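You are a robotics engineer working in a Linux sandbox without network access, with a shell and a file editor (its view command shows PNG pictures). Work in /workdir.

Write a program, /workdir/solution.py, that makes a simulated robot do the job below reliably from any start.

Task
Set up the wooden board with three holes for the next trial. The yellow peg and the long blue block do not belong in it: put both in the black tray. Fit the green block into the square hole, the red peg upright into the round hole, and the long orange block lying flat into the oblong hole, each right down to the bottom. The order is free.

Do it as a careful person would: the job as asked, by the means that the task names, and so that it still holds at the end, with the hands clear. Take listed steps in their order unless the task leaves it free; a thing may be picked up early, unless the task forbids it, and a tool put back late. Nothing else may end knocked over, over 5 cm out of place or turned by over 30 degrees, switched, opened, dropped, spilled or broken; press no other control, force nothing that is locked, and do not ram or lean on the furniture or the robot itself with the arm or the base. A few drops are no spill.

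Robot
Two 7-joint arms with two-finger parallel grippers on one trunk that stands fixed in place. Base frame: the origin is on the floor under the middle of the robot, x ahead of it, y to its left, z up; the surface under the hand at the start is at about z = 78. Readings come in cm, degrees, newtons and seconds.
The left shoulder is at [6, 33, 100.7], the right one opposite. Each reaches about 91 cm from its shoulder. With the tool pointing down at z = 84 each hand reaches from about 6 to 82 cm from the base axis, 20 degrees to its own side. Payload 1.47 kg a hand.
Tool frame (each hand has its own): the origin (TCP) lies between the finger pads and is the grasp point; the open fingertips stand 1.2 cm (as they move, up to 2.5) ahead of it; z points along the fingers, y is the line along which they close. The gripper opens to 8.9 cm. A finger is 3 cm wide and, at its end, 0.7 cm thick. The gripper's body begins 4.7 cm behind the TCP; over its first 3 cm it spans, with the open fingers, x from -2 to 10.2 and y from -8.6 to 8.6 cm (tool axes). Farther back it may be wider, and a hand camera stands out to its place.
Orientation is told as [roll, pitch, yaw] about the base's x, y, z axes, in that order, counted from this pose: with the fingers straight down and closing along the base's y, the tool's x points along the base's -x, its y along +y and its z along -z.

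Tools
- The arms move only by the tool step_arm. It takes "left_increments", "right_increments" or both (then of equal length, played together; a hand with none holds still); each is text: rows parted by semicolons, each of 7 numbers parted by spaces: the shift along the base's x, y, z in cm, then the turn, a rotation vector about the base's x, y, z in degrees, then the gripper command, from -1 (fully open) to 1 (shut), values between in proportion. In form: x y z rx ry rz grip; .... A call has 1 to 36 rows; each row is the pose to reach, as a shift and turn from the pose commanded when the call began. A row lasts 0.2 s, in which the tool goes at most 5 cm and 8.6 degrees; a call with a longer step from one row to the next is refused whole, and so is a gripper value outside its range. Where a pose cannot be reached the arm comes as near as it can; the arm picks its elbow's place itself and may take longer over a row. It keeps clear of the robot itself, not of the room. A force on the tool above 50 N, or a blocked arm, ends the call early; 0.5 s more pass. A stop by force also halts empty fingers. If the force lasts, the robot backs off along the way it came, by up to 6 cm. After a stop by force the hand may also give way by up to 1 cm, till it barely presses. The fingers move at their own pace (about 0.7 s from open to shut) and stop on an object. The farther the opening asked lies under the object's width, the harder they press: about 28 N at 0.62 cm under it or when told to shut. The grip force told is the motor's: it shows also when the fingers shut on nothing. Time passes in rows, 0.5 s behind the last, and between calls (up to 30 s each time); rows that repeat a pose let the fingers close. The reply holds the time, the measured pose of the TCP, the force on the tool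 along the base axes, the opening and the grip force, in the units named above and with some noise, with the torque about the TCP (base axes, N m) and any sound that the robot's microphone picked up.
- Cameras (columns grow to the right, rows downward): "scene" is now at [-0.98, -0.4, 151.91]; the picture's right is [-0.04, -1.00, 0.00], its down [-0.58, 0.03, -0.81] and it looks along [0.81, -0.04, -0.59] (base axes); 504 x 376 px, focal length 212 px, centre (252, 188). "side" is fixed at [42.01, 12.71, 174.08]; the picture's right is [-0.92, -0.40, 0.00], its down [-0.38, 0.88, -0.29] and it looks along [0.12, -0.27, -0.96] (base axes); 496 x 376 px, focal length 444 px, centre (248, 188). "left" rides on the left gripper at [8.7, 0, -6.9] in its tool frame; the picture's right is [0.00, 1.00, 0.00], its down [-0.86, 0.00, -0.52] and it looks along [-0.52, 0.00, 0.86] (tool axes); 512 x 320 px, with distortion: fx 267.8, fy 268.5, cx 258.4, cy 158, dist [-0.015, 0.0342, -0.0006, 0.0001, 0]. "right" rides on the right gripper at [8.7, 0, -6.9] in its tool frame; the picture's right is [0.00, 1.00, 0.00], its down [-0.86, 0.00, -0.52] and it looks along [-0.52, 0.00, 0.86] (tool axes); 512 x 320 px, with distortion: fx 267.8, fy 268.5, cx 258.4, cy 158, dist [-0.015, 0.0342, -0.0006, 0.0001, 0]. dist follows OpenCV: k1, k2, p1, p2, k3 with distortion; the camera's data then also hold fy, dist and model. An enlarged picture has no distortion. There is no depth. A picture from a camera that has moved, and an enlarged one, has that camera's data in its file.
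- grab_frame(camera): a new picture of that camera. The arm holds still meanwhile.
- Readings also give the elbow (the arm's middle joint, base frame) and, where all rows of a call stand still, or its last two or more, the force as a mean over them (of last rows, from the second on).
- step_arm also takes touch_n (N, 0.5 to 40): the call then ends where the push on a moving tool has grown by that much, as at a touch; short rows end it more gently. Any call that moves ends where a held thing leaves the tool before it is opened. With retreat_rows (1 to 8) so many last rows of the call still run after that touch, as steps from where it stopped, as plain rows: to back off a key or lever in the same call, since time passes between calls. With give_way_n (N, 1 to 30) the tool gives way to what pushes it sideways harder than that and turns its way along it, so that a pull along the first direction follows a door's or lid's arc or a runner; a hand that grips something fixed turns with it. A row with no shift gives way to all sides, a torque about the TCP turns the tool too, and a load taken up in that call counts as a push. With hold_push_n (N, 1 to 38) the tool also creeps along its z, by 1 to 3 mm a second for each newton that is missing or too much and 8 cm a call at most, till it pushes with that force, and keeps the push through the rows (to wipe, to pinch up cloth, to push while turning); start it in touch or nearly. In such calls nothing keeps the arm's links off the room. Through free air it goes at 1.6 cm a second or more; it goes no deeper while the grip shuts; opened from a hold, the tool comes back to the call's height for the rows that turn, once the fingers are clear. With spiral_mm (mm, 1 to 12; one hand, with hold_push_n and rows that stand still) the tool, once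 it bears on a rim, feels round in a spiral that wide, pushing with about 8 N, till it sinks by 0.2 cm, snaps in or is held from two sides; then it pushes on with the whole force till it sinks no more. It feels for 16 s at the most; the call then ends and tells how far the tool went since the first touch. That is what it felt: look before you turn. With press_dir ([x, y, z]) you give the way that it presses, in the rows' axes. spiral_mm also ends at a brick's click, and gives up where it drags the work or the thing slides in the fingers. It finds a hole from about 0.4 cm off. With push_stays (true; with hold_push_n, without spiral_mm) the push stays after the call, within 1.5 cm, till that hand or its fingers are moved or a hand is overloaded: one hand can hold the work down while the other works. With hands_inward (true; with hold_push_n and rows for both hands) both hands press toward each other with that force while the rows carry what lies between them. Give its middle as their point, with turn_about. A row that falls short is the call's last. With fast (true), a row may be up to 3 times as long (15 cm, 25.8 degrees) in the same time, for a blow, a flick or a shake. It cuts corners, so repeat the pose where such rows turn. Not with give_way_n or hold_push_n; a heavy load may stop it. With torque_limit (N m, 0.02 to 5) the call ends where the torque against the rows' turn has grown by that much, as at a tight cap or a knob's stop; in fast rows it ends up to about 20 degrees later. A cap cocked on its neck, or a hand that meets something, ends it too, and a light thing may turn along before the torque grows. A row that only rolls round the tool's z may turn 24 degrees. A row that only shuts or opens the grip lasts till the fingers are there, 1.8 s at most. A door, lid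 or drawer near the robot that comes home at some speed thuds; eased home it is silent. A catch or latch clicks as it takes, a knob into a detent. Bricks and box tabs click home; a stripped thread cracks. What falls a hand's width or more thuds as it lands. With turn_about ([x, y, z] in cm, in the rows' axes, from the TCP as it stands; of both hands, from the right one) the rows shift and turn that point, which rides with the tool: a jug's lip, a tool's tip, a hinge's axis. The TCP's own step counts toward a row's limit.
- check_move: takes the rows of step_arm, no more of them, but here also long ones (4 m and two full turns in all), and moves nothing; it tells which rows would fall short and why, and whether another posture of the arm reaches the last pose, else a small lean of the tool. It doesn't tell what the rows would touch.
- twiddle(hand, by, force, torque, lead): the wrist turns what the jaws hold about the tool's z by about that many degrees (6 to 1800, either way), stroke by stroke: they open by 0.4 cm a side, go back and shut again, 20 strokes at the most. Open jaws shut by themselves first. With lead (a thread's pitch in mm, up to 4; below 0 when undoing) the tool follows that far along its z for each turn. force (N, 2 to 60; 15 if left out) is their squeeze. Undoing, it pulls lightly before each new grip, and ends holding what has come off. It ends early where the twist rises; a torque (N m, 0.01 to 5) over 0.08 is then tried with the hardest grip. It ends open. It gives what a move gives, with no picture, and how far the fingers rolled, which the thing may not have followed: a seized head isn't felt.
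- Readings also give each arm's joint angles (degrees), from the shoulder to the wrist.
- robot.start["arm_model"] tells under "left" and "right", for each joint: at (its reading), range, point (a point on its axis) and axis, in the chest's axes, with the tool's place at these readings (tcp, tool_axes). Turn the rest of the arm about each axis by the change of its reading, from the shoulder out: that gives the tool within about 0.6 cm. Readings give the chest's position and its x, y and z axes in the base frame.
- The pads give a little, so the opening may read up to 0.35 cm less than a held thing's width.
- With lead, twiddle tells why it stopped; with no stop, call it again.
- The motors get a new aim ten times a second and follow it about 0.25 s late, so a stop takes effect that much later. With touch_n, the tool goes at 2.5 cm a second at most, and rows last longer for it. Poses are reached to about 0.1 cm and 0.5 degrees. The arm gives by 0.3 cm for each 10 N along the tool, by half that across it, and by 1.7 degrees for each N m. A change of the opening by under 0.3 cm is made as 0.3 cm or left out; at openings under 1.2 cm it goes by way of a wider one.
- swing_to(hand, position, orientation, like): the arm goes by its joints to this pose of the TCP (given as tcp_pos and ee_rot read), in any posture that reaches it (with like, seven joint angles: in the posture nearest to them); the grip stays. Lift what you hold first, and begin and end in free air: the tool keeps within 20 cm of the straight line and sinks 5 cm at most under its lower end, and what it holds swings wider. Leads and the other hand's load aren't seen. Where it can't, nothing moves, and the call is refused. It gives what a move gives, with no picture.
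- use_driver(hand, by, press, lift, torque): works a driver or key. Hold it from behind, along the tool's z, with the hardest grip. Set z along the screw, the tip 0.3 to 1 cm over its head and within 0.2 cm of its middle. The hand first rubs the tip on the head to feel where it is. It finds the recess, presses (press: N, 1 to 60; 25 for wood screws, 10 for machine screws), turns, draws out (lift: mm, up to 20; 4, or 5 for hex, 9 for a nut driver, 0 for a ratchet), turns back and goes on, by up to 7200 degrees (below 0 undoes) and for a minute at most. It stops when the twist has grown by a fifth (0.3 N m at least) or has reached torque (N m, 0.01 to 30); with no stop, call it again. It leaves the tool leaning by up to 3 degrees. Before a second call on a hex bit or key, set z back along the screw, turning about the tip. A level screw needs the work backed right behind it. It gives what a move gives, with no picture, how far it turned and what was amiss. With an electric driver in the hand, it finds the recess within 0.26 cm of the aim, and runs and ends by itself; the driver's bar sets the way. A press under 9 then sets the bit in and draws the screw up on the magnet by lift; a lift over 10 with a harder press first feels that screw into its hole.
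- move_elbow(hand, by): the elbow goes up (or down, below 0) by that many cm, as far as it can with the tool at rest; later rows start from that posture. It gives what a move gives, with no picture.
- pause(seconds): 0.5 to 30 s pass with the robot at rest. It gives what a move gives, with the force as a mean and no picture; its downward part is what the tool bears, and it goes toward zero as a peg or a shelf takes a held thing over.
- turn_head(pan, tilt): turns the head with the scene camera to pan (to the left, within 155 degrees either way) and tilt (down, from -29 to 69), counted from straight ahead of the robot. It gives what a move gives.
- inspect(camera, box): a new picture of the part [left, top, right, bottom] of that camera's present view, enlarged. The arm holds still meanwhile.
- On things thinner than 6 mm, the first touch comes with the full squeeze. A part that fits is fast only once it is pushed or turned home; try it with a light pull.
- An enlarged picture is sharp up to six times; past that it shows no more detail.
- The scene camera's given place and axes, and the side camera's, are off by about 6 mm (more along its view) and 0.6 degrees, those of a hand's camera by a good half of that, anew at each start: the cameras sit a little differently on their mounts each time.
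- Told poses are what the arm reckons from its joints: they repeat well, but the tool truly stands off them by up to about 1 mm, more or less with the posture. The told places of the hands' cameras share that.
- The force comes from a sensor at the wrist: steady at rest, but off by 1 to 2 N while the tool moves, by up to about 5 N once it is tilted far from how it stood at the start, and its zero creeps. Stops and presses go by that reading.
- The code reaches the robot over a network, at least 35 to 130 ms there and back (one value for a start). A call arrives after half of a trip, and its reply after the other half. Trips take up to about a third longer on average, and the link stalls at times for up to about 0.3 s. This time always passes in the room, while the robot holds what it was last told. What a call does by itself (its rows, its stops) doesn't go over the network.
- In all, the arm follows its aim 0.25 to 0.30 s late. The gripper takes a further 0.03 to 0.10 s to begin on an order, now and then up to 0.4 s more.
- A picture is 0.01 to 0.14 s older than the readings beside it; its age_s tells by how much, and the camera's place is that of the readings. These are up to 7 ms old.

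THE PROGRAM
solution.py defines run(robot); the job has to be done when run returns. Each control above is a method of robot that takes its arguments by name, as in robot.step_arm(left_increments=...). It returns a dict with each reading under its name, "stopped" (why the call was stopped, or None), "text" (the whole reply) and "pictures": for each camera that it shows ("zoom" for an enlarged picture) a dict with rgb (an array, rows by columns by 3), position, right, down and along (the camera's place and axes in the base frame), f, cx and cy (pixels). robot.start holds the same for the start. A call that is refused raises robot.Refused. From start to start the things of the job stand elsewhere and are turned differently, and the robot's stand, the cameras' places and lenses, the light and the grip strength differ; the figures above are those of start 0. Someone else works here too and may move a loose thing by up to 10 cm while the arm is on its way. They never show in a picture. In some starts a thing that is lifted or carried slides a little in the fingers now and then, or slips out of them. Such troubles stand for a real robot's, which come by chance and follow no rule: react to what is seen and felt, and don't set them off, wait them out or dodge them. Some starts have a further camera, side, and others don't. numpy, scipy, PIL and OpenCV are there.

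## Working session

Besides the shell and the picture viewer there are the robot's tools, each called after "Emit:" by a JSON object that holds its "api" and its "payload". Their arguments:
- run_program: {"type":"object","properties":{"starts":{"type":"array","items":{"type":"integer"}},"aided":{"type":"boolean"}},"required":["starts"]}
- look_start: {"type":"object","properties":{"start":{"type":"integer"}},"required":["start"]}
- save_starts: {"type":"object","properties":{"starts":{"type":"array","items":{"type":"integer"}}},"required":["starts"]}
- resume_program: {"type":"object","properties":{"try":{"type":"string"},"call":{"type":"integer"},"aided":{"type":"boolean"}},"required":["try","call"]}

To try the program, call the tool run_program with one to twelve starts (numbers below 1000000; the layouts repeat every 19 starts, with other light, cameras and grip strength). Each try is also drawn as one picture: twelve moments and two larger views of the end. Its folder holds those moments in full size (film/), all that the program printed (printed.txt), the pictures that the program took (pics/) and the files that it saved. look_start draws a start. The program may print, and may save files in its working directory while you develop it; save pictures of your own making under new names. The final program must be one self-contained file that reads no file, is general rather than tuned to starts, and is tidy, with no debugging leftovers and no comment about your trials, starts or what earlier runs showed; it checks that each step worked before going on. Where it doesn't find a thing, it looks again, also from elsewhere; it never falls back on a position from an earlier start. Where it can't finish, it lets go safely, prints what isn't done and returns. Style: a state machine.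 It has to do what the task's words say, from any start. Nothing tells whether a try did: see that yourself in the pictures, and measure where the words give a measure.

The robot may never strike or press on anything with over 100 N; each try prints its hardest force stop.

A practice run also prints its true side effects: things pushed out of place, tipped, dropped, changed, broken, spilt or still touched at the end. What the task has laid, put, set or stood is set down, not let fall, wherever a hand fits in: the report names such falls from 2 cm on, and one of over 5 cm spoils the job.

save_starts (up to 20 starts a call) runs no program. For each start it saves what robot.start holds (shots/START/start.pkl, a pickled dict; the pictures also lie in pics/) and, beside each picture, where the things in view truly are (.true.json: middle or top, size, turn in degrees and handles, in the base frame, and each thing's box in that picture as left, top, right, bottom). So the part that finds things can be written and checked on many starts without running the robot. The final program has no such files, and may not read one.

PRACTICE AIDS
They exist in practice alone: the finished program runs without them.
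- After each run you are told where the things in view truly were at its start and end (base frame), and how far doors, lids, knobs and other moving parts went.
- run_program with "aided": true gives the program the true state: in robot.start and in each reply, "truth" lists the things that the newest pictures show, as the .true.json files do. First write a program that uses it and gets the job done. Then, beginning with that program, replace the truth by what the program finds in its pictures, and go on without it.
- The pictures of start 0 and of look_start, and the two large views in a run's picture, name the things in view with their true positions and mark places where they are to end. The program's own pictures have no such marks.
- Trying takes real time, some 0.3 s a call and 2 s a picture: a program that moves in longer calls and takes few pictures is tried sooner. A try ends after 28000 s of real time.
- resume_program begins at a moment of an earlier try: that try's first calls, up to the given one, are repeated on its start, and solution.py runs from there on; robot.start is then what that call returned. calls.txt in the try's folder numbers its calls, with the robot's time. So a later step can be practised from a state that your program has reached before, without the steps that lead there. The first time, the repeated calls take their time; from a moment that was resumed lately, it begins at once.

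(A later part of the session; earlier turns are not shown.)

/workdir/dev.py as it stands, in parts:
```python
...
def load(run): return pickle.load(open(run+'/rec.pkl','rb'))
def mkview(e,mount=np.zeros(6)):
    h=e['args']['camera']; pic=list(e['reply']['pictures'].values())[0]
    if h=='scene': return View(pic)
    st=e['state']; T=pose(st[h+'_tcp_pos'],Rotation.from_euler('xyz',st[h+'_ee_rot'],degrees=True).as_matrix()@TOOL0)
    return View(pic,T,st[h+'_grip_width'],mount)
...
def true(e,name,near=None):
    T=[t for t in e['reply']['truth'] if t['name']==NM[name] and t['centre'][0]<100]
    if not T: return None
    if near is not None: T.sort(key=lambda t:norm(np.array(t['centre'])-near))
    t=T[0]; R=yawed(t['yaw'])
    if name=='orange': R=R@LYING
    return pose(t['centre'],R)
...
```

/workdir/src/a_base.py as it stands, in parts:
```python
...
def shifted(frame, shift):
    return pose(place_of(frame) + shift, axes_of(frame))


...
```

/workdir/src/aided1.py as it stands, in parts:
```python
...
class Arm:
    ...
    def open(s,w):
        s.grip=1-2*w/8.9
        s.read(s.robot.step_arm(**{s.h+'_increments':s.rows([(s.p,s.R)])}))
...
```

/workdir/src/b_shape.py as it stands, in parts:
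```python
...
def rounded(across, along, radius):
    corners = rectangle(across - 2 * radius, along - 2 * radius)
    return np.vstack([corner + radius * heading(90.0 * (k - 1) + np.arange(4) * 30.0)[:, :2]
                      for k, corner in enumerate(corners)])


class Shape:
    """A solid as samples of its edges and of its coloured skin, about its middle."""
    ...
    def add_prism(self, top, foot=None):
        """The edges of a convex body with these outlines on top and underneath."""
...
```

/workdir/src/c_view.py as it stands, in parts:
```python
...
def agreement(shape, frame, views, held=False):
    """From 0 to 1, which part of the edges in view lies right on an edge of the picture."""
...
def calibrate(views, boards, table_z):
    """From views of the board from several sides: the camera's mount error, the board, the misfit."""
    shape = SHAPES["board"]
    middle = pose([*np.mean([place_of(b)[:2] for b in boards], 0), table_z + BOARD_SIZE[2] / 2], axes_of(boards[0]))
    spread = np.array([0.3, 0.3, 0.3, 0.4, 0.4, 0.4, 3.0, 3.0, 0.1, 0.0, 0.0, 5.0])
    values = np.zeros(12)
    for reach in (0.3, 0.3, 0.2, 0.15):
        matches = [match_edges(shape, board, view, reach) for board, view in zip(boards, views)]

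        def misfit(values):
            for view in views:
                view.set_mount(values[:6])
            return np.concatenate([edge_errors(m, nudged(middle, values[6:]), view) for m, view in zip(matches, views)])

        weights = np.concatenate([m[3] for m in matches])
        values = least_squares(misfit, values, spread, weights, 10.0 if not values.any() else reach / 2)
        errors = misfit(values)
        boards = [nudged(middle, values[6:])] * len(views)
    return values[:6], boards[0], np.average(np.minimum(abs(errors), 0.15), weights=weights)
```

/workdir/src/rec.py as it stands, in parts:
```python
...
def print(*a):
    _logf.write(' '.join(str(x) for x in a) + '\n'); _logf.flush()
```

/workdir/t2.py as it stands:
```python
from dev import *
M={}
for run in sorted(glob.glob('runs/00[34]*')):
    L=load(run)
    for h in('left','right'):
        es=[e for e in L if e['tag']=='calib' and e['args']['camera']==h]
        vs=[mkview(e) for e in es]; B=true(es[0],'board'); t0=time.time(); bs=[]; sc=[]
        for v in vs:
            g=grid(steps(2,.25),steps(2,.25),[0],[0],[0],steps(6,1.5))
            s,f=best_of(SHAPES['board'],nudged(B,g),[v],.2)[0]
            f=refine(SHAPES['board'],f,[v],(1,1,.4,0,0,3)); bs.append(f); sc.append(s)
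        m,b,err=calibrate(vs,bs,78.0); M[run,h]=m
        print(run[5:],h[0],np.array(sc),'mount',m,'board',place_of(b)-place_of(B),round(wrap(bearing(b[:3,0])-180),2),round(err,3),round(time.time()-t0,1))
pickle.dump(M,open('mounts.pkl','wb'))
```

View /workdir/m.png

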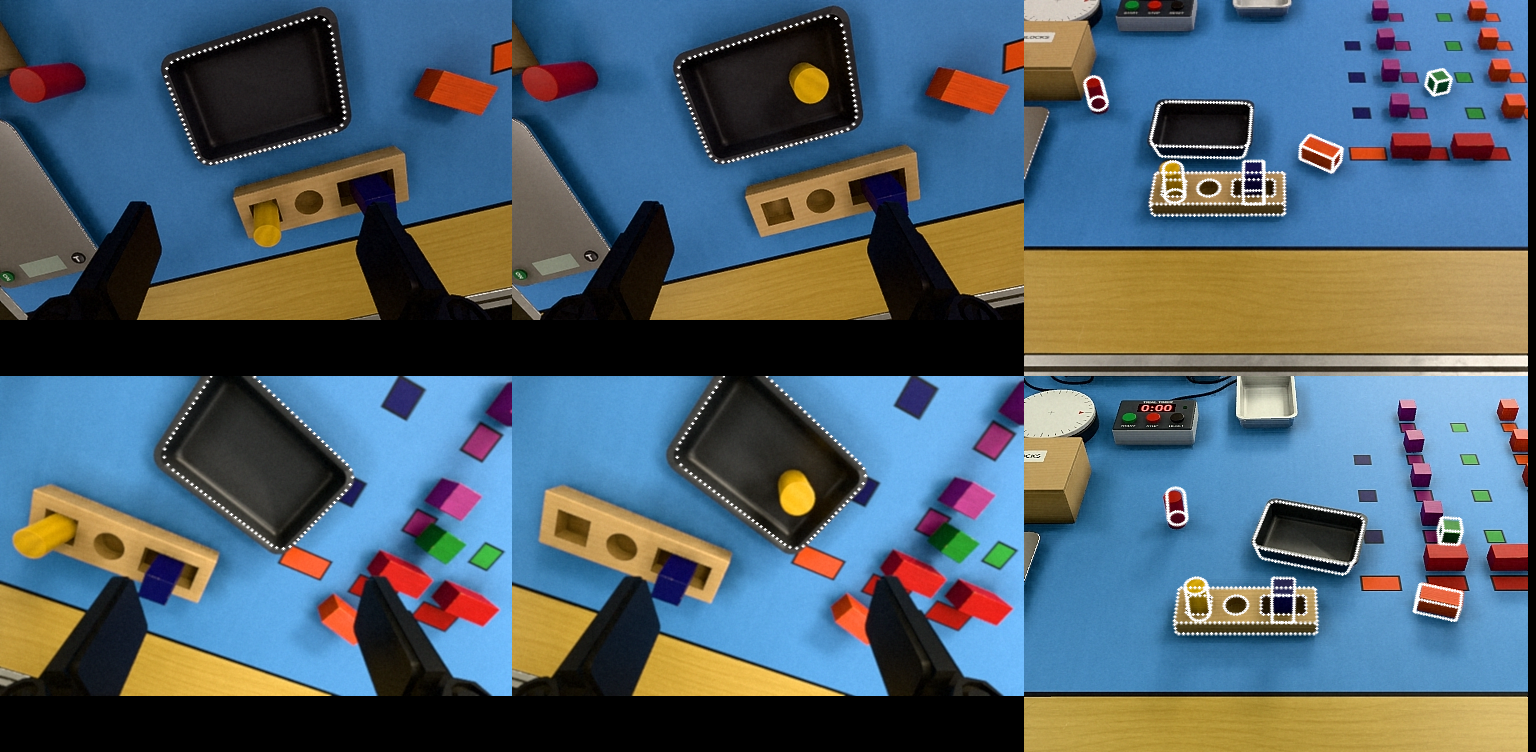

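```bash
cd /workdir; cat > t7.py <<'E'
from dev import *
import dev
M=pickle.load(open('mounts.pkl','rb'))
V=[]
for run in sorted(glob.glob('runs/00[34]*')):
    for e in load(run):
        if e['tag'] in('tray','calib','check blue','check yellow','over yellow') and true(e,'tray') is not None: V.append((mkview(e,M[run,e['args']['camera']]),true(e,'tray')))
print(len(V))
for H in(2.8,3.2):
  for d in(.8,1.,1.2,1.4):
    o=[]
    for r in(1.2,1.6,2.0):
        sh=Shape('black',(16+d,11+d,H)); sh.add_prism(rounded(16+d,11+d,r),rounded(15,10,1.0))
        o.append(np.mean([agreement(sh,shifted(T,[0,0,(H-3.2)/2]),[v]) for v,T in V[::2]]))
    print(H,d,np.array(o))
E
python3 t7.py; sed 's/3.0, 3.0, 0.1, 0.0/3.0, 3.0, 1.0, 0.0/' -i src/c_view.py; sed "s/pickle.dump.*//" t2.py > t2b.py; python3 t2b.py | sed 's/.*board//' | tr '\n' ';'
```

```text
90
2.8 0.8 [0.27 0.26 0.25]
2.8 1.0 [0.26 0.26 0.25]
2.8 1.2 [0.28 0.29 0.29]
2.8 1.4 [0.24 0.25 0.26]
3.2 0.8 [0.49 0.49 0.44]
3.2 1.0 [0.38 0.42 0.42]
3.2 1.2 [0.19 0.2  0.24]
3.2 1.4 [0.08 0.07 0.09]
 [0.09 0.1  0.13] 0.49 0.031 1.5; [-0.05  0.05  0.03] -0.0 0.028 1.5; [0.05 0.02 0.05] -0.14 0.024 1.5; [-0.09  0.02  0.06] -0.02 0.02 1.5; [0.11 0.07 0.01] 0.03 0.02 1.5; [-0.02 -0.03  0.04] -0.24 0.031 1.5; [-0.01 -0.12 -0.01] -0.19 0.03 1.5; [ 0.12 -0.08 -0.05] 0.05 0.028 1.5; [ 0.03 -0.09 -0.03] -0.21 0.033 1.5; [-0.03  0.11  0.06] -0.44 0.026 1.5; [-0.01  0.04 -0.  ] -0.33 0.027 1.5; [-0.03  0.06 -0.02] 0.21 0.022 1.5; [ 0.02 -0.07 -0.  ] -0.15 0.034 1.5; [0.05 0.06 0.1 ] 0.14 0.031 1.5;
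```

```bash
cd /workdir && wc -l src/*.py && cat src/a_base.py src/b_shape.py
```

```text
  120 src/a_base.py
  148 src/aided1.py
  122 src/b_shape.py
  296 src/c_view.py
   95 src/d_find.py
   24 src/rec.py
  805 total
"""Sets up the fitting board: yellow peg and blue block go to the black tray;
green block, red peg and orange block go into their holes.

Lengths are in cm, angles in degrees, poses are 4x4 matrices in the base frame.
Things are found by fitting their solid shapes to colours and edges, first in
the head camera and then, close up, in a hand camera that is calibrated on the
board. `Job` is the state machine that does the work.
"""
import itertools

import cv2
import numpy as np
from scipy.ndimage import map_coordinates
from scipy.spatial.transform import Rotation

UP = np.array([0.0, 0.0, 1.0])
TABLE_Z = 78.0
WORK_AREA = ((26.0, 98.0), (-68.0, 58.0))

BOARD_SIZE = (6.4, 20.0, 2.6)
HOLE_DEPTH = 1.8
# For each piece, its hole: place along the board, and size across and along it.
HOLES = {"orange": (5.3, 3.4, 6.4), "green": (-6.8, 3.4, 3.4), "red": (-1.5, 3.4, 3.4)}
TRAY_SIZE = (16.0, 11.0, 3.2)
TRAY_INSIDE = (14.6, 9.6)
TRAY_FLOOR = 0.4
PIECE_WIDTH = 3.0


# ------------------------------------------------------------------ geometry

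def wrap(angle):
    return (angle + 180.0) % 360.0 - 180.0


def norm(vector, axis=-1):
    return np.linalg.norm(vector, axis=axis)


def unit(vector):
    vector = np.asarray(vector, float)
    return vector / np.maximum(norm(vector), 1e-9)[..., None]


def turn(vector):
    """Rotation matrix of a rotation vector (or of many)."""
    return Rotation.from_rotvec(vector, degrees=True).as_matrix()


def turn_vector(rotation):
    return Rotation.from_matrix(rotation).as_rotvec(degrees=True)


def yawed(angle):
    return turn(np.multiply.outer(angle, UP))


def heading(angle):
    return yawed(angle)[..., 0]


def bearing(vector):
    return np.degrees(np.arctan2(vector[..., 1], vector[..., 0]))


def angle_between(a, b):
    return np.degrees(np.arccos(np.clip(np.sum(unit(a) * unit(b), -1), -1.0, 1.0)))


def pose(position, rotation=np.eye(3)):
    """One pose, or a stack of them."""
    position = np.asarray(position, float)
    out = np.zeros(np.broadcast_shapes(position.shape[:-1], rotation.shape[:-2]) + (4, 4))
    out[..., :3, :3], out[..., :3, 3], out[..., 3, 3] = rotation, position, 1.0
    return out


def place_of(frame):
    return frame[..., :3, 3]


def axes_of(frame):
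    return frame[..., :3, :3]


def inverse(frame):
    return pose(-axes_of(frame).T @ place_of(frame), axes_of(frame).T)


def carried(frame, points):
    """Points given in a frame (or in each of many), in that frame's parent."""
    return np.asarray(points) @ np.swapaxes(axes_of(frame), -1, -2) + place_of(frame)[..., None, :]


def within(frame, points):
    """Points given in a frame's parent, in that frame."""
    return (points - place_of(frame)) @ axes_of(frame)


def shifted(frame, shift):
    return pose(place_of(frame) + shift, axes_of(frame))


def nudged(frame, step, axes=np.eye(3)):
    """The frame shifted by step[:3] and turned about its origin by step[3:], along given axes."""
    step = np.asarray(step, float)
    return pose(place_of(frame) + step[..., :3] @ axes.T, turn(step[..., 3:] @ axes.T) @ axes_of(frame))


def grid(*ticks):
    return np.stack(np.meshgrid(*ticks, indexing="ij"), -1).reshape(-1, len(ticks)).astype(float)


def steps(reach, step):
    count = int(round(reach / step))
    return np.arange(-count, count + 1) * step


def ramp(value, low, high):
    return np.clip((value - low) / (high - low), 0.0, 1.0)


# -------------------------------------------------------------------- shapes

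# Middle and half width of the hue, least saturation, least brightness.
COLOURS = {
    "red": (-8.0, 16.0, 0.45, 0.14),
    "orange": (15.5, 8.0, 0.45, 0.22),
    "yellow": (46.0, 11.0, 0.68, 0.22),
    "green": (122.0, 40.0, 0.28, 0.09),
    "blue": (243.0, 18.0, 0.25, 0.03),
    "purple": (-48.0, 24.0, 0.25, 0.14),
    "wood": (37.0, 13.0, 0.22, 0.25),
    "mat": (209.0, 14.0, 0.2, 0.12),
}


def rectangle(across, along, y=0.0):
    return np.array([[1, -1], [1, 1], [-1, 1], [-1, -1]]) * [across / 2, along / 2] + [0.0, y]


def circle(diameter, y=0.0):
    return heading(np.arange(24) * 15.0)[:, :2] * diameter / 2 + [0.0, y]


def rounded(across, along, radius):
    corners = rectangle(across - 2 * radius, along - 2 * radius)
    return np.vstack([corner + radius * heading(90.0 * (k - 1) + np.arange(4) * 30.0)[:, :2]
                      for k, corner in enumerate(corners)])


class Shape:
    """A solid as samples of its edges and of its coloured skin, about its middle."""

    def __init__(self, colour, size, is_round=False, chamfer=0.03):
        self.colour, self.size, self.is_round, self.chamfer = colour, np.array(size, float), is_round, chamfer
        self.spacing = max(0.4, self.size.max() / 30)
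        self.edges, self.skin = np.zeros((0, 15)), np.zeros((0, 6))

    def add_edge(self, start, end, normals, smooth=False, rim=False):
        """Rows: point, direction, both faces' normals, length, only-an-outline, rim of a hole."""
        count = max(1, int(norm(end - start) / self.spacing))
        points = start + np.outer((np.arange(count) + 0.5) / count, end - start)
        rest = [*unit(end - start), *normals[0], *normals[1], norm(end - start) / count, smooth, rim]
        self.edges = np.vstack([self.edges, np.hstack([points, np.tile(rest, (count, 1))])])

    def add_prism(self, top, foot=None):
        """The edges of a convex body with these outlines on top and underneath."""
        top = np.insert(top, 2, self.size[2] / 2, axis=1)
        foot = np.insert(top[:, :2] if foot is None else foot, 2, -self.size[2] / 2, axis=1)
        walls = unit(np.cross(np.roll(top, -1, 0) - top, top - foot))
        for k in range(len(top)):
            self.add_edge(top[k - 1], top[k], (UP, walls[k - 1]))
            self.add_edge(foot[k - 1], foot[k], (-UP, walls[k - 1]))
            self.add_edge(foot[k], top[k], (walls[k - 1], walls[k]), smooth=len(top) > 4)

    def add_hole(self, outline):
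        rim = np.insert(outline, 2, self.size[2] / 2, axis=1)
        for k in range(len(rim)):
            inward = unit(np.cross(UP, rim[k] - rim[k - 1]))
            self.add_edge(rim[k - 1], rim[k], (UP, inward), rim=True)

    def add_skin(self, points, normals):
        self.skin = np.vstack([self.skin, np.hstack([points, np.broadcast_to(normals, points.shape)])])

    def corners(self):
        """Points whose hull is the solid."""
        outline = circle(self.size[0]) if self.is_round else rectangle(*self.size[:2])
        return np.vstack([np.insert(outline, 2, z * self.size[2] / 2, axis=1) for z in (-1, 1)])


def make_piece(colour, length, is_round=False):
    """A block or peg; its length lies along its own z."""
    shape = Shape(colour, (PIECE_WIDTH, PIECE_WIDTH, length), is_round)
    shape.add_prism(circle(PIECE_WIDTH) if is_round else rectangle(PIECE_WIDTH, PIECE_WIDTH))
    across, along = np.array([-0.9, 0.0, 0.9]), np.arange(0.6 - length / 2, length / 2 - 0.5, 0.8)
    for side in (-1, 1):
        shape.add_skin(grid(across, across, [side * length / 2]), side * UP)
    for angle in np.arange(0, 360, 30 if is_round else 90):
        wall = grid([PIECE_WIDTH / 2], [0.0] if is_round else across, along)
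        shape.add_skin(wall @ yawed(angle).T, heading(angle))
    return shape


def make_board():
    shape = Shape("wood", BOARD_SIZE, chamfer=0.13)
    shape.add_prism(rectangle(*BOARD_SIZE[:2]))
    for name, (y, across, along) in HOLES.items():
        shape.add_hole(circle(across, y) if name == "red" else rectangle(across, along, y))
    shape.add_skin(grid([-2.45, 2.45], steps(9.0, 1.5), [BOARD_SIZE[2] / 2]), UP)
    return shape


def make_tray():
    shape = Shape("black", TRAY_SIZE)
    shape.add_prism(rounded(*TRAY_SIZE[:2], 1.5), rounded(TRAY_SIZE[0] - 1.6, TRAY_SIZE[1] - 1.6, 1.0))
    shape.add_skin(grid(steps(6.9, 2.3), steps(4.6, 2.3), [TRAY_SIZE[2] / 2]), UP)
    return shape


PIECES = {
    "yellow": make_piece("yellow", 6.0, is_round=True),
    "blue": make_piece("blue", 6.0),
    "orange": make_piece("orange", 6.0),
    "green": make_piece("green", 3.0),
    "red": make_piece("red", 6.0, is_round=True),
}
SHAPES = {**PIECES, "board": make_board(), "tray": make_tray()}
LYING = turn([90.0, 0.0, 0.0])


def fingertip(opening):
    """How far the fingertips stand ahead of the TCP at this opening."""
    return np.interp(opening, [0.0, 1.8, 3.1, 4.0, 4.9, 6.7, 8.9], [2.42, 2.51, 2.49, 2.41, 2.32, 1.95, 1.2])


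def finger_boxes(opening):
    """Both fingers as boxes (x, y and z ranges) in the tool frame, from the tips back."""
    tip, gap = fingertip(opening), opening / 2
    parts = ((0.75, 0.0, 2.0), (1.35, 2.0, 4.2), (3.8, 4.2, 7.5))
    return [((-1.55, 1.55), (side * gap, side * (gap + thick)), (tip - back, tip - front))
            for side in (-1, 1) for thick, front, back in parts]
```

```bash
cd /workdir && cat src/c_view.py src/d_find.py
```

```text
# ------------------------------------------------------------------ pictures

EDGE_BINS = 12


class View:
    """An undistorted picture with its camera; from a hand, also with the tool's pose."""

    def __init__(self, picture, tool=None, opening=0.0, mount=np.zeros(6)):
        rgb = np.asarray(picture["rgb"], np.float32) / 255
        self.light = cv2.GaussianBlur(rgb ** 2.2, (0, 0), 0.7)
        rgb = cv2.GaussianBlur(rgb, (0, 0), 0.8)
        self.lab, self.hsv = cv2.cvtColor(rgb, cv2.COLOR_RGB2Lab), cv2.cvtColor(rgb, cv2.COLOR_RGB2HSV)
        self.height, self.width = rgb.shape[:2]
        self.focal, self.centre = picture["f"], np.array([picture["cx"], picture["cy"]]) - 0.5
        axes = np.array([picture["right"], picture["down"], picture["along"]]).T
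        self.told = pose(picture["position"], Rotation.from_matrix(axes).as_matrix())
        self.tool, self.opening, self.cache = tool, opening, {}
        self.set_mount(mount)

    def set_mount(self, mount):
        """Corrects the camera's told pose by a shift and a turn in its own axes."""
        self.camera = nudged(self.told, mount, axes_of(self.told))

    def project(self, points):
        local = within(self.camera, points)
        return self.focal * local[..., :2] / np.maximum(local[..., 2:], 0.1) + self.centre

    def scale(self, point):
        """Pixels per cm at this point."""
        return self.focal / max(within(self.camera, point)[2], 1.0)

    def lookup(self, pixels):
        """Rows, columns and whether the pixels lie in the picture."""
        u, v = np.rint(pixels[..., 0]).astype(int), np.rint(pixels[..., 1]).astype(int)
        inside = (u > 1) & (u < self.width - 2) & (v > 1) & (v < self.height - 2)
        return np.clip(v, 0, self.height - 1), np.clip(u, 0, self.width - 1), inside

    def outline(self, points):
        """Mask of the convex body that these points span."""
        mask = np.zeros((self.height, self.width), np.uint8)
        cv2.fillConvexPoly(mask, cv2.convexHull(np.rint(self.project(points)).astype(np.int32)), 1)
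        return mask

    def colour(self, name):
        """For each pixel, from 0 to 1, how well it has this colour."""
        if name not in self.cache:
            hue, saturation, value = cv2.split(self.hsv)
            if name == "black":
                match = ramp(-saturation * value, -0.16, -0.10) * ramp(-value, -0.72, -0.55)
            else:
                middle, spread, least_saturation, least_value = COLOURS[name]
                match = (ramp(spread - abs(wrap(hue - middle)), -1.5, 1.5)
                         * ramp(saturation - least_saturation, -0.08, 0.08)
                         * ramp(value / least_value, 0.7, 1.3))
            self.cache[name] = match.astype(np.float32)
        return self.cache[name]

    def fingers(self):
        if "fingers" not in self.cache:
            mask = np.zeros((self.height, self.width), np.uint8)
            if self.tool is not None:
                for box in finger_boxes(self.opening):
                    mask |= self.outline(carried(self.tool, grid(*box)))
                mask = widened(mask, self.focal / 45)
            self.cache["fingers"] = mask > 0
        return self.cache["fingers"]

    def hidden(self, shape, held=False):
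        """Pixels where the fingers or a piece may stand in front of this shape."""
        key = ("hidden", shape.colour, held)
        if key not in self.cache:
            mask = np.zeros_like(self.fingers()) if held else self.fingers()
            if shape.colour not in PIECES:
                pieces = np.max([self.colour(name) for name in PIECES], axis=0) > 0.6
                pieces &= (self.colour("wood") < 0.5) | (self.hsv[..., 1] > 0.8)
                solid = cv2.morphologyEx(pieces.astype(np.uint8), cv2.MORPH_OPEN, np.ones((5, 5)))
                mask = mask | (widened(solid, 2) > 0)
            self.cache[key] = mask
        return self.cache[key]

    def edges(self, slack):
        """For each direction and pixel, how surely an edge runs within `slack` pixels."""
        slack = max(1, int(round(slack)))
        if slack not in self.cache:
            gx, gy = (cv2.Sobel(self.lab, cv2.CV_32F, k, 1 - k, scale=1 / 8) for k in (1, 0))
            xx, xy, yy = (gx * gx).sum(2), (gx * gy).sum(2), (gy * gy).sum(2)
            power, across = np.hypot(xx - yy, 2 * xy), np.arctan2(2 * xy, xx - yy) / 2
            strength = power / (power + 2.0 ** 2)
            maps = []
            for k in range(EDGE_BINS):
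                sharp = (strength * np.sin(across - k * np.pi / EDGE_BINS) ** 16).astype(np.float32)
                maps.append(np.max([sharp, 0.9 * widened(sharp, slack), 0.5 * widened(sharp, 2 * slack)], 0))
            self.cache[slack] = np.array(maps)
        return self.cache[slack]


def widened(mask, radius):
    size = 2 * int(round(radius)) + 1
    return cv2.dilate(mask, cv2.getStructuringElement(cv2.MORPH_ELLIPSE, (size, size)))


def edges_in_view(edges, frames, view):
    """For edge samples at these poses: pixels, outward normals, lengths in view, which are outline."""
    sight = within_each(frames, place_of(view.camera))[..., None, :] - edges[:, :3]
    first, second = (sight * edges[:, 6:9]).sum(-1) > 0, (sight * edges[:, 9:12]).sum(-1) > 0
    smooth, rim = edges[:, 13] > 0, edges[:, 14] > 0
    pixels = view.project(carried(frames, edges[:, :3]))
    along = view.project(carried(frames, edges[:, :3] + 0.01 * edges[:, 3:6])) - pixels
    away = np.where(rim[:, None], edges[:, 9:12], edges[:, 6:9] + edges[:, 9:12])
    away = view.project(carried(frames, edges[:, :3] + 0.01 * away)) - pixels
    normals = unit(along[..., ::-1] * [1, -1])
    normals *= np.where((normals * away).sum(-1) < 0, -1, 1)[..., None]
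    visible = np.where(smooth, first ^ second, first | second)
    return pixels, normals, visible * norm(along) * 100 * edges[:, 12], (first ^ second) & ~rim


def within_each(frames, point):
    return np.einsum("...ij,...i->...j", axes_of(frames), point - place_of(frames))


def average(values, weights, seen, unseen):
    """Weighted mean along the last axis, counting what is not seen as `unseen`, at half weight."""
    weights = weights * np.where(seen, 1.0, 0.5)
    return (np.where(seen, values, unseen) * weights).sum(-1) / np.maximum(weights.sum(-1), 1e-9)


def colour_score(shape, frames, view, held=False, stride=1):
    """How much of the shape's visible skin has its colour."""
    skin = shape.skin[::stride]
    sight = unit(within_each(frames, place_of(view.camera))[..., None, :] - skin[:, :3])
    facing = np.maximum((sight * skin[:, 3:]).sum(-1), 0.0)
    v, u, inside = view.lookup(view.project(carried(frames, skin[:, :3])))
    seen = inside & ~view.hidden(shape, held)[v, u]
    return average(view.colour(shape.colour)[v, u], facing, seen, 0.5)


def edge_score(shape, frames, view, slack, held=False, stride=1):
    """How much of the shape's edges is there, less what of its colour lies outside of it."""
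    scale = view.scale(place_of(frames).reshape(-1, 3).mean(0))
    pixels, normals, lengths, outline = edges_in_view(shape.edges[::stride], frames, view)
    hidden = view.hidden(shape, held)
    v, u, inside = view.lookup(pixels)
    direction = np.rint((bearing(normals) + 90) / 180 * EDGE_BINS).astype(int) % EDGE_BINS
    weights = lengths * np.where(outline | (shape.edges[::stride, 14] > 0), 1.0, 0.4)
    found = average(view.edges(slack * scale)[direction, v, u], weights, inside & ~hidden[v, u], 0.3)
    if shape.colour == "wood":
        return found
    v, u, inside = view.lookup(pixels + normals * (slack + 0.3) * scale)
    spill = average(view.colour(shape.colour)[v, u], lengths * outline, inside & ~hidden[v, u], 0.1)
    return found * (1 - 0.7 * spill)


def score(shape, frames, views, slack, held=False, stride=1):
    """From 0 to 1, how well the shape at each of these poses explains the views."""
    scores = np.ones(len(frames))
    for start, view in itertools.product(range(0, len(frames), 2000), views):
        part = frames[start:start + 2000]
        scores[start:start + 2000] *= (colour_score(shape, part, view, held, stride) ** 2
                                       * edge_score(shape, part, view, slack, held, stride))
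    return scores ** (1 / len(views))


def best_of(shape, frames, views, slack, count=1, apart=1.5, held=False):
    """The best few poses that lie apart, as (score, pose), thinned out on a part of the samples."""
    if len(frames) > 5000:
        match = np.concatenate([np.min([colour_score(shape, part, view, held, 3) for view in views], 0)
                                for part in np.array_split(frames, len(frames) // 5000)])
        frames = frames[match >= min(0.75, 0.85 * match.max())]
    if len(frames) > 5000:
        frames = frames[np.argsort(-score(shape, frames, views, slack, held, 7))[:5000]]
    scores, found = score(shape, frames, views, slack, held), []
    while len(found) < count and len(frames):
        best = scores.argmax()
        found.append((scores[best], frames[best]))
        others = norm(place_of(frames) - place_of(frames[best])) > apart
        frames, scores = frames[others], scores[others]
    return found


def profiles(image, pixels, normals, offsets, breadth):
    """The image's channels along each normal, averaged over a few pixels to both sides."""
    line = pixels[:, None] + normals[:, None] * offsets[:, None]
    side = (normals[:, ::-1] * [1, -1] * breadth[:, None])[:, None]
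    spots = np.moveaxis((line + np.multiply.outer(np.linspace(-1, 1, 5), side))[..., ::-1], -1, 0)
    return np.stack([map_coordinates(plane, spots, order=1, mode="nearest").mean(0)
                     for plane in np.moveaxis(np.atleast_3d(image), -1, 0)], -1)


def outline_points(shape, frame, view, outline):
    """The edge samples, drawn in where a chamfer takes the corner off the outline."""
    edges = shape.edges
    out = unit(np.cross(within(frame, place_of(view.camera)) - edges[:, :3], edges[:, 3:6]))
    out *= np.sign((out * (edges[:, 6:9] + edges[:, 9:12])).sum(1))[:, None]
    share = np.minimum((out * edges[:, 6:9]).sum(1), (out * edges[:, 9:12]).sum(1))
    return edges[:, :3] - out * (shape.chamfer * share * outline * (edges[:, 13] == 0))[:, None]


def match_edges(shape, frame, view, reach, held=False):
    """Looks across each visible edge for the edge in the picture, up to `reach` cm off.

    Gives the samples' points, the pixels found, the normals and the weights."""
    pixels, normals, lengths, outline = edges_in_view(shape.edges, frame, view)
    points, scale = outline_points(shape, frame, view, outline), view.scale(place_of(frame))
    reach = max(2.0, reach * scale)
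    offsets = steps(reach + 3.0, 0.5)
    v, u, inside = view.lookup(pixels[:, None] + normals[:, None] * offsets[:, None])
    blocked = ~inside | view.hidden(shape, held)[v, u]
    use = (lengths > 0) & ~blocked[:, abs(offsets) <= 1].any(1)
    points, pixels, normals, blocked, outline = (a[use] for a in (points, pixels, normals, blocked, outline))
    rim = shape.edges[use, 14:] > 0
    breadth = np.clip(lengths[use] * 0.45, 1.0, 6.0)
    lab, light, match = (profiles(image, pixels, normals, offsets, breadth)
                         for image in (view.lab, view.light, view.colour(shape.colour)))

    change = (lab[:, 7:-3] - lab[:, 3:-7]) / 2
    strength = np.where(rim, np.maximum(-change[..., 0], 0.0), norm(change))
    inner, outer = match[:, :-10, 0], match[:, 10:, 0]
    likely = np.where(outline[:, None], (0.2 + inner) * (1.2 - outer), 0.2 + inner * np.maximum(outer, rim))
    merit = np.sqrt(strength) * likely * np.exp(-0.7 * (offsets[5:-5] / reach) ** 2) * ~blocked[:, 5:-5]
    merit = merit[:, 1:-1] * (strength[:, 1:-1] > strength[:, :-2]) * (strength[:, 1:-1] >= strength[:, 2:])
    rows, best = np.arange(len(points)), merit.argmax(1) + 1

    window = best[:, None] + 5 + np.arange(-4, 5)
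    rise = light[rows[:, None], window + 1] - light[rows[:, None], window - 1]
    share = np.maximum((rise * rise.sum(1, keepdims=True)).sum(-1), 0.0) ** 1.5 + 1e-12
    offset = (share * offsets[window]).sum(1) / share.sum(1)
    clear = strength[rows, best] ** 2
    weights = (merit.max(1) > 0) * clear / (clear + np.where(outline, 2.0, 1.2) ** 2)
    return points, pixels + normals * offset[:, None], normals, weights


def least_squares(misfit, values, spread, weights, cutoff):
    """A few robust Gauss-Newton steps; `spread` is how far each value is expected from zero."""
    values, free = values.copy(), np.flatnonzero(spread)
    for _ in range(3):
        errors = misfit(values)
        slopes = np.array([(misfit(values + 1e-3 * np.eye(len(values))[k]) - errors) / 1e-3 for k in free])
        trust = weights / (1 + (errors / cutoff) ** 2) ** 2 / 0.1 ** 2
        prior = 1 / spread[free] ** 2
        values[free] -= np.linalg.solve((slopes * trust) @ slopes.T + np.diag(prior),
                                        slopes @ (trust * errors) + prior * values[free])
    return values


def edge_errors(matches, frame, view):
    """How far, in cm, the matched edges lie from the shape's at this pose."""
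    points, pixels, normals, _ = matches
    return ((view.project(carried(frame, points)) - pixels) * normals).sum(1) / view.scale(place_of(frame))


def refine(shape, frame, views, spread, axes=np.eye(3), held=False):
    """The pose near `frame` that fits the edges best, free by `spread` along and about `axes`."""
    step = np.zeros(6)
    for reach in (0.5, 0.3, 0.2, 0.15):
        matches = [match_edges(shape, nudged(frame, step, axes), view, reach, held) for view in views]

        def misfit(values):
            moved = nudged(frame, values, axes)
            return np.concatenate([edge_errors(m, moved, view) for m, view in zip(matches, views)])

        step = least_squares(misfit, step, np.array(spread, float), np.concatenate([m[3] for m in matches]), reach / 2)
    return nudged(frame, step, axes)


def agreement(shape, frame, views, held=False):
    """From 0 to 1, which part of the edges in view lies right on an edge of the picture."""
    parts = []
    for view in views:
        matches = match_edges(shape, frame, view, 0.15, held)
        slack = max(0.03, 0.8 / view.scale(place_of(frame))) if held else max(0.07, 1.0 / view.scale(place_of(frame)))
        parts.append(matches[3] * np.exp(-0.5 * (edge_errors(matches, frame, view) / slack) ** 2))
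    return np.concatenate(parts).sum() / max(len(np.concatenate(parts)), 20)


def calibrate(views, boards, table_z):
    """From views of the board from several sides: the camera's mount error, the board, the misfit."""
    shape = SHAPES["board"]
    middle = pose([*np.mean([place_of(b)[:2] for b in boards], 0), table_z + BOARD_SIZE[2] / 2], axes_of(boards[0]))
    spread = np.array([0.3, 0.3, 0.3, 0.4, 0.4, 0.4, 3.0, 3.0, 1.0, 0.0, 0.0, 5.0])
    values = np.zeros(12)
    for reach in (0.3, 0.3, 0.2, 0.15):
        matches = [match_edges(shape, board, view, reach) for board, view in zip(boards, views)]

        def misfit(values):
            for view in views:
                view.set_mount(values[:6])
            return np.concatenate([edge_errors(m, nudged(middle, values[6:]), view) for m, view in zip(matches, views)])

        weights = np.concatenate([m[3] for m in matches])
        values = least_squares(misfit, values, spread, weights, 10.0 if not values.any() else reach / 2)
        errors = misfit(values)
        boards = [nudged(middle, values[6:])] * len(views)
    return values[:6], boards[0], np.average(np.minimum(abs(errors), 0.15), weights=weights)


# ------------------------------------------------------------ finding things

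def hole_pose(board, name):
    """The middle of the bottom of a piece's hole."""
    return board @ pose([0.0, HOLES[name][0], BOARD_SIZE[2] / 2 - HOLE_DEPTH])


def half_height(shape, rotation):
    return abs(shape.corners() @ rotation[2]).max()


def stances(shape, step):
    """The ways in which a shape can rest on something level, as stacks of rotations."""
    if shape.colour not in PIECES:
        return [yawed(np.arange(0, 360 if shape.colour == "wood" else 180, step / 2))]
    standing = yawed(np.zeros(1) if shape.is_round else np.arange(0, 90, step))
    return [standing] + [yawed(np.arange(0, 180, step)) @ LYING] * int(shape.size[2] > PIECE_WIDTH)


def supports(spots, known, table_z):
    """The heights on which a piece may rest, each with the spots to which it applies."""
    levels, on_table = [], np.ones(len(spots), bool)
    spots = np.insert(spots, 2, table_z, axis=1)
    if "board" in known:
        local = within(known["board"], spots)[:, :2]
        on_table &= (abs(local) > np.array(BOARD_SIZE[:2]) / 2 - 1).any(1)
        levels.append((table_z + BOARD_SIZE[2], (abs(local) < np.array(BOARD_SIZE[:2]) / 2 + 1).all(1)))
        near = [(abs(local - [0, y]) < [across / 2, along / 2]).all(1) for y, across, along in HOLES.values()]
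        levels.append((table_z + BOARD_SIZE[2] - HOLE_DEPTH, np.any(near, 0)))
    if "tray" in known:
        in_tray = (abs(within(known["tray"], spots)[:, :2]) < np.array(TRAY_INSIDE) / 2).all(1)
        on_table &= ~in_tray
        levels.append((table_z + TRAY_FLOOR, in_tray))
    return levels + [(table_z, on_table)]


def coloured_at(shape, points, views):
    """Which points lie in some view, and look like the shape in every view that shows them."""
    fits, shown = np.ones(len(points), bool), np.zeros(len(points), bool)
    for view in views:
        v, u, inside = view.lookup(view.project(points))
        seen = inside & ~view.fingers()[v, u]
        blur = 0.15 if shape.colour in PIECES else 2.5
        match = widened(view.colour(shape.colour), blur * view.scale(np.append(place_of(view.camera)[:2], TABLE_Z)) / 1.5)
        fits &= ~seen | (match[v, u] > 0.5)
        shown |= seen
    return fits & shown


def search(shape, views, known, table_z, area=WORK_AREA, count=1):
    """The best level poses of a shape in these views, as (score, pose), best first."""
    is_piece = shape.colour in PIECES
    step = 0.3 if is_piece else 0.5
    spots = grid(*(np.arange(low, high, step) for low, high in area))
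    levels = supports(spots, known, table_z) if is_piece else [(table_z, np.ones(len(spots), bool))]
    found = []
    for rotations, (height, where) in itertools.product(stances(shape, 7.5), levels):
        middles = np.insert(spots[where], 2, height + half_height(shape, rotations[0]), axis=1)
        middles = middles[coloured_at(shape, middles, views)]
        if len(middles):
            frames = pose(middles[:, None], rotations).reshape(-1, 4, 4)
            found += best_of(shape, frames, views, 0.6 * step, count)
    polished = []
    for _, frame in sorted(found, key=lambda item: -item[0])[:2 * count + 1]:
        frame = refine(shape, frame, views, (0.5, 0.5, 0.0, 0.0, 0.0, 0.0 if is_upright_peg(shape, frame) else 5.0))
        polished.append((score(shape, frame[None], views, 0.1 if is_piece else 0.25)[0], frame))
    return sorted(polished, key=lambda item: -item[0])


def is_upright_peg(shape, frame):
    return shape.is_round and abs(frame[2, 2]) > 0.95


def around(point, reach):
    return tuple((middle - reach, middle + reach) for middle in point[:2])


def find_held(shape, view, expected):
    """The score and the pose, in the tool frame, of a piece that may have slid between the pads."""
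    def fitted(frame, spread):
        frame = refine(shape, frame, [view], spread, axes_of(view.tool), held=True)
        return agreement(shape, frame, [view], held=True), frame

    quality, best = fitted(view.tool @ expected, (0.01, 0.1, 0.01, 0.3, 0.1, 0.7))
    quality += 0.1
    for pitch in steps(40.0, 8.0):
        moves = grid(steps(1.2, 0.3), [0.0], np.arange(-1.2, 2.5, 0.3), [0.0], [pitch], [0.0])
        _, frame = best_of(shape, view.tool @ nudged(expected, moves), [view], 0.15, held=True)[0]
        merit, frame = fitted(frame, (0.5, 0.1, 0.5, 0.3, 5.0, 0.7))
        merit -= angle_between(frame[:3, 2], (view.tool @ expected)[:3, 2]) / 500
        if merit > quality:
            quality, best = merit, frame
    return score(shape, best[None], [view], 0.1, held=True)[0], inverse(view.tool) @ best
```

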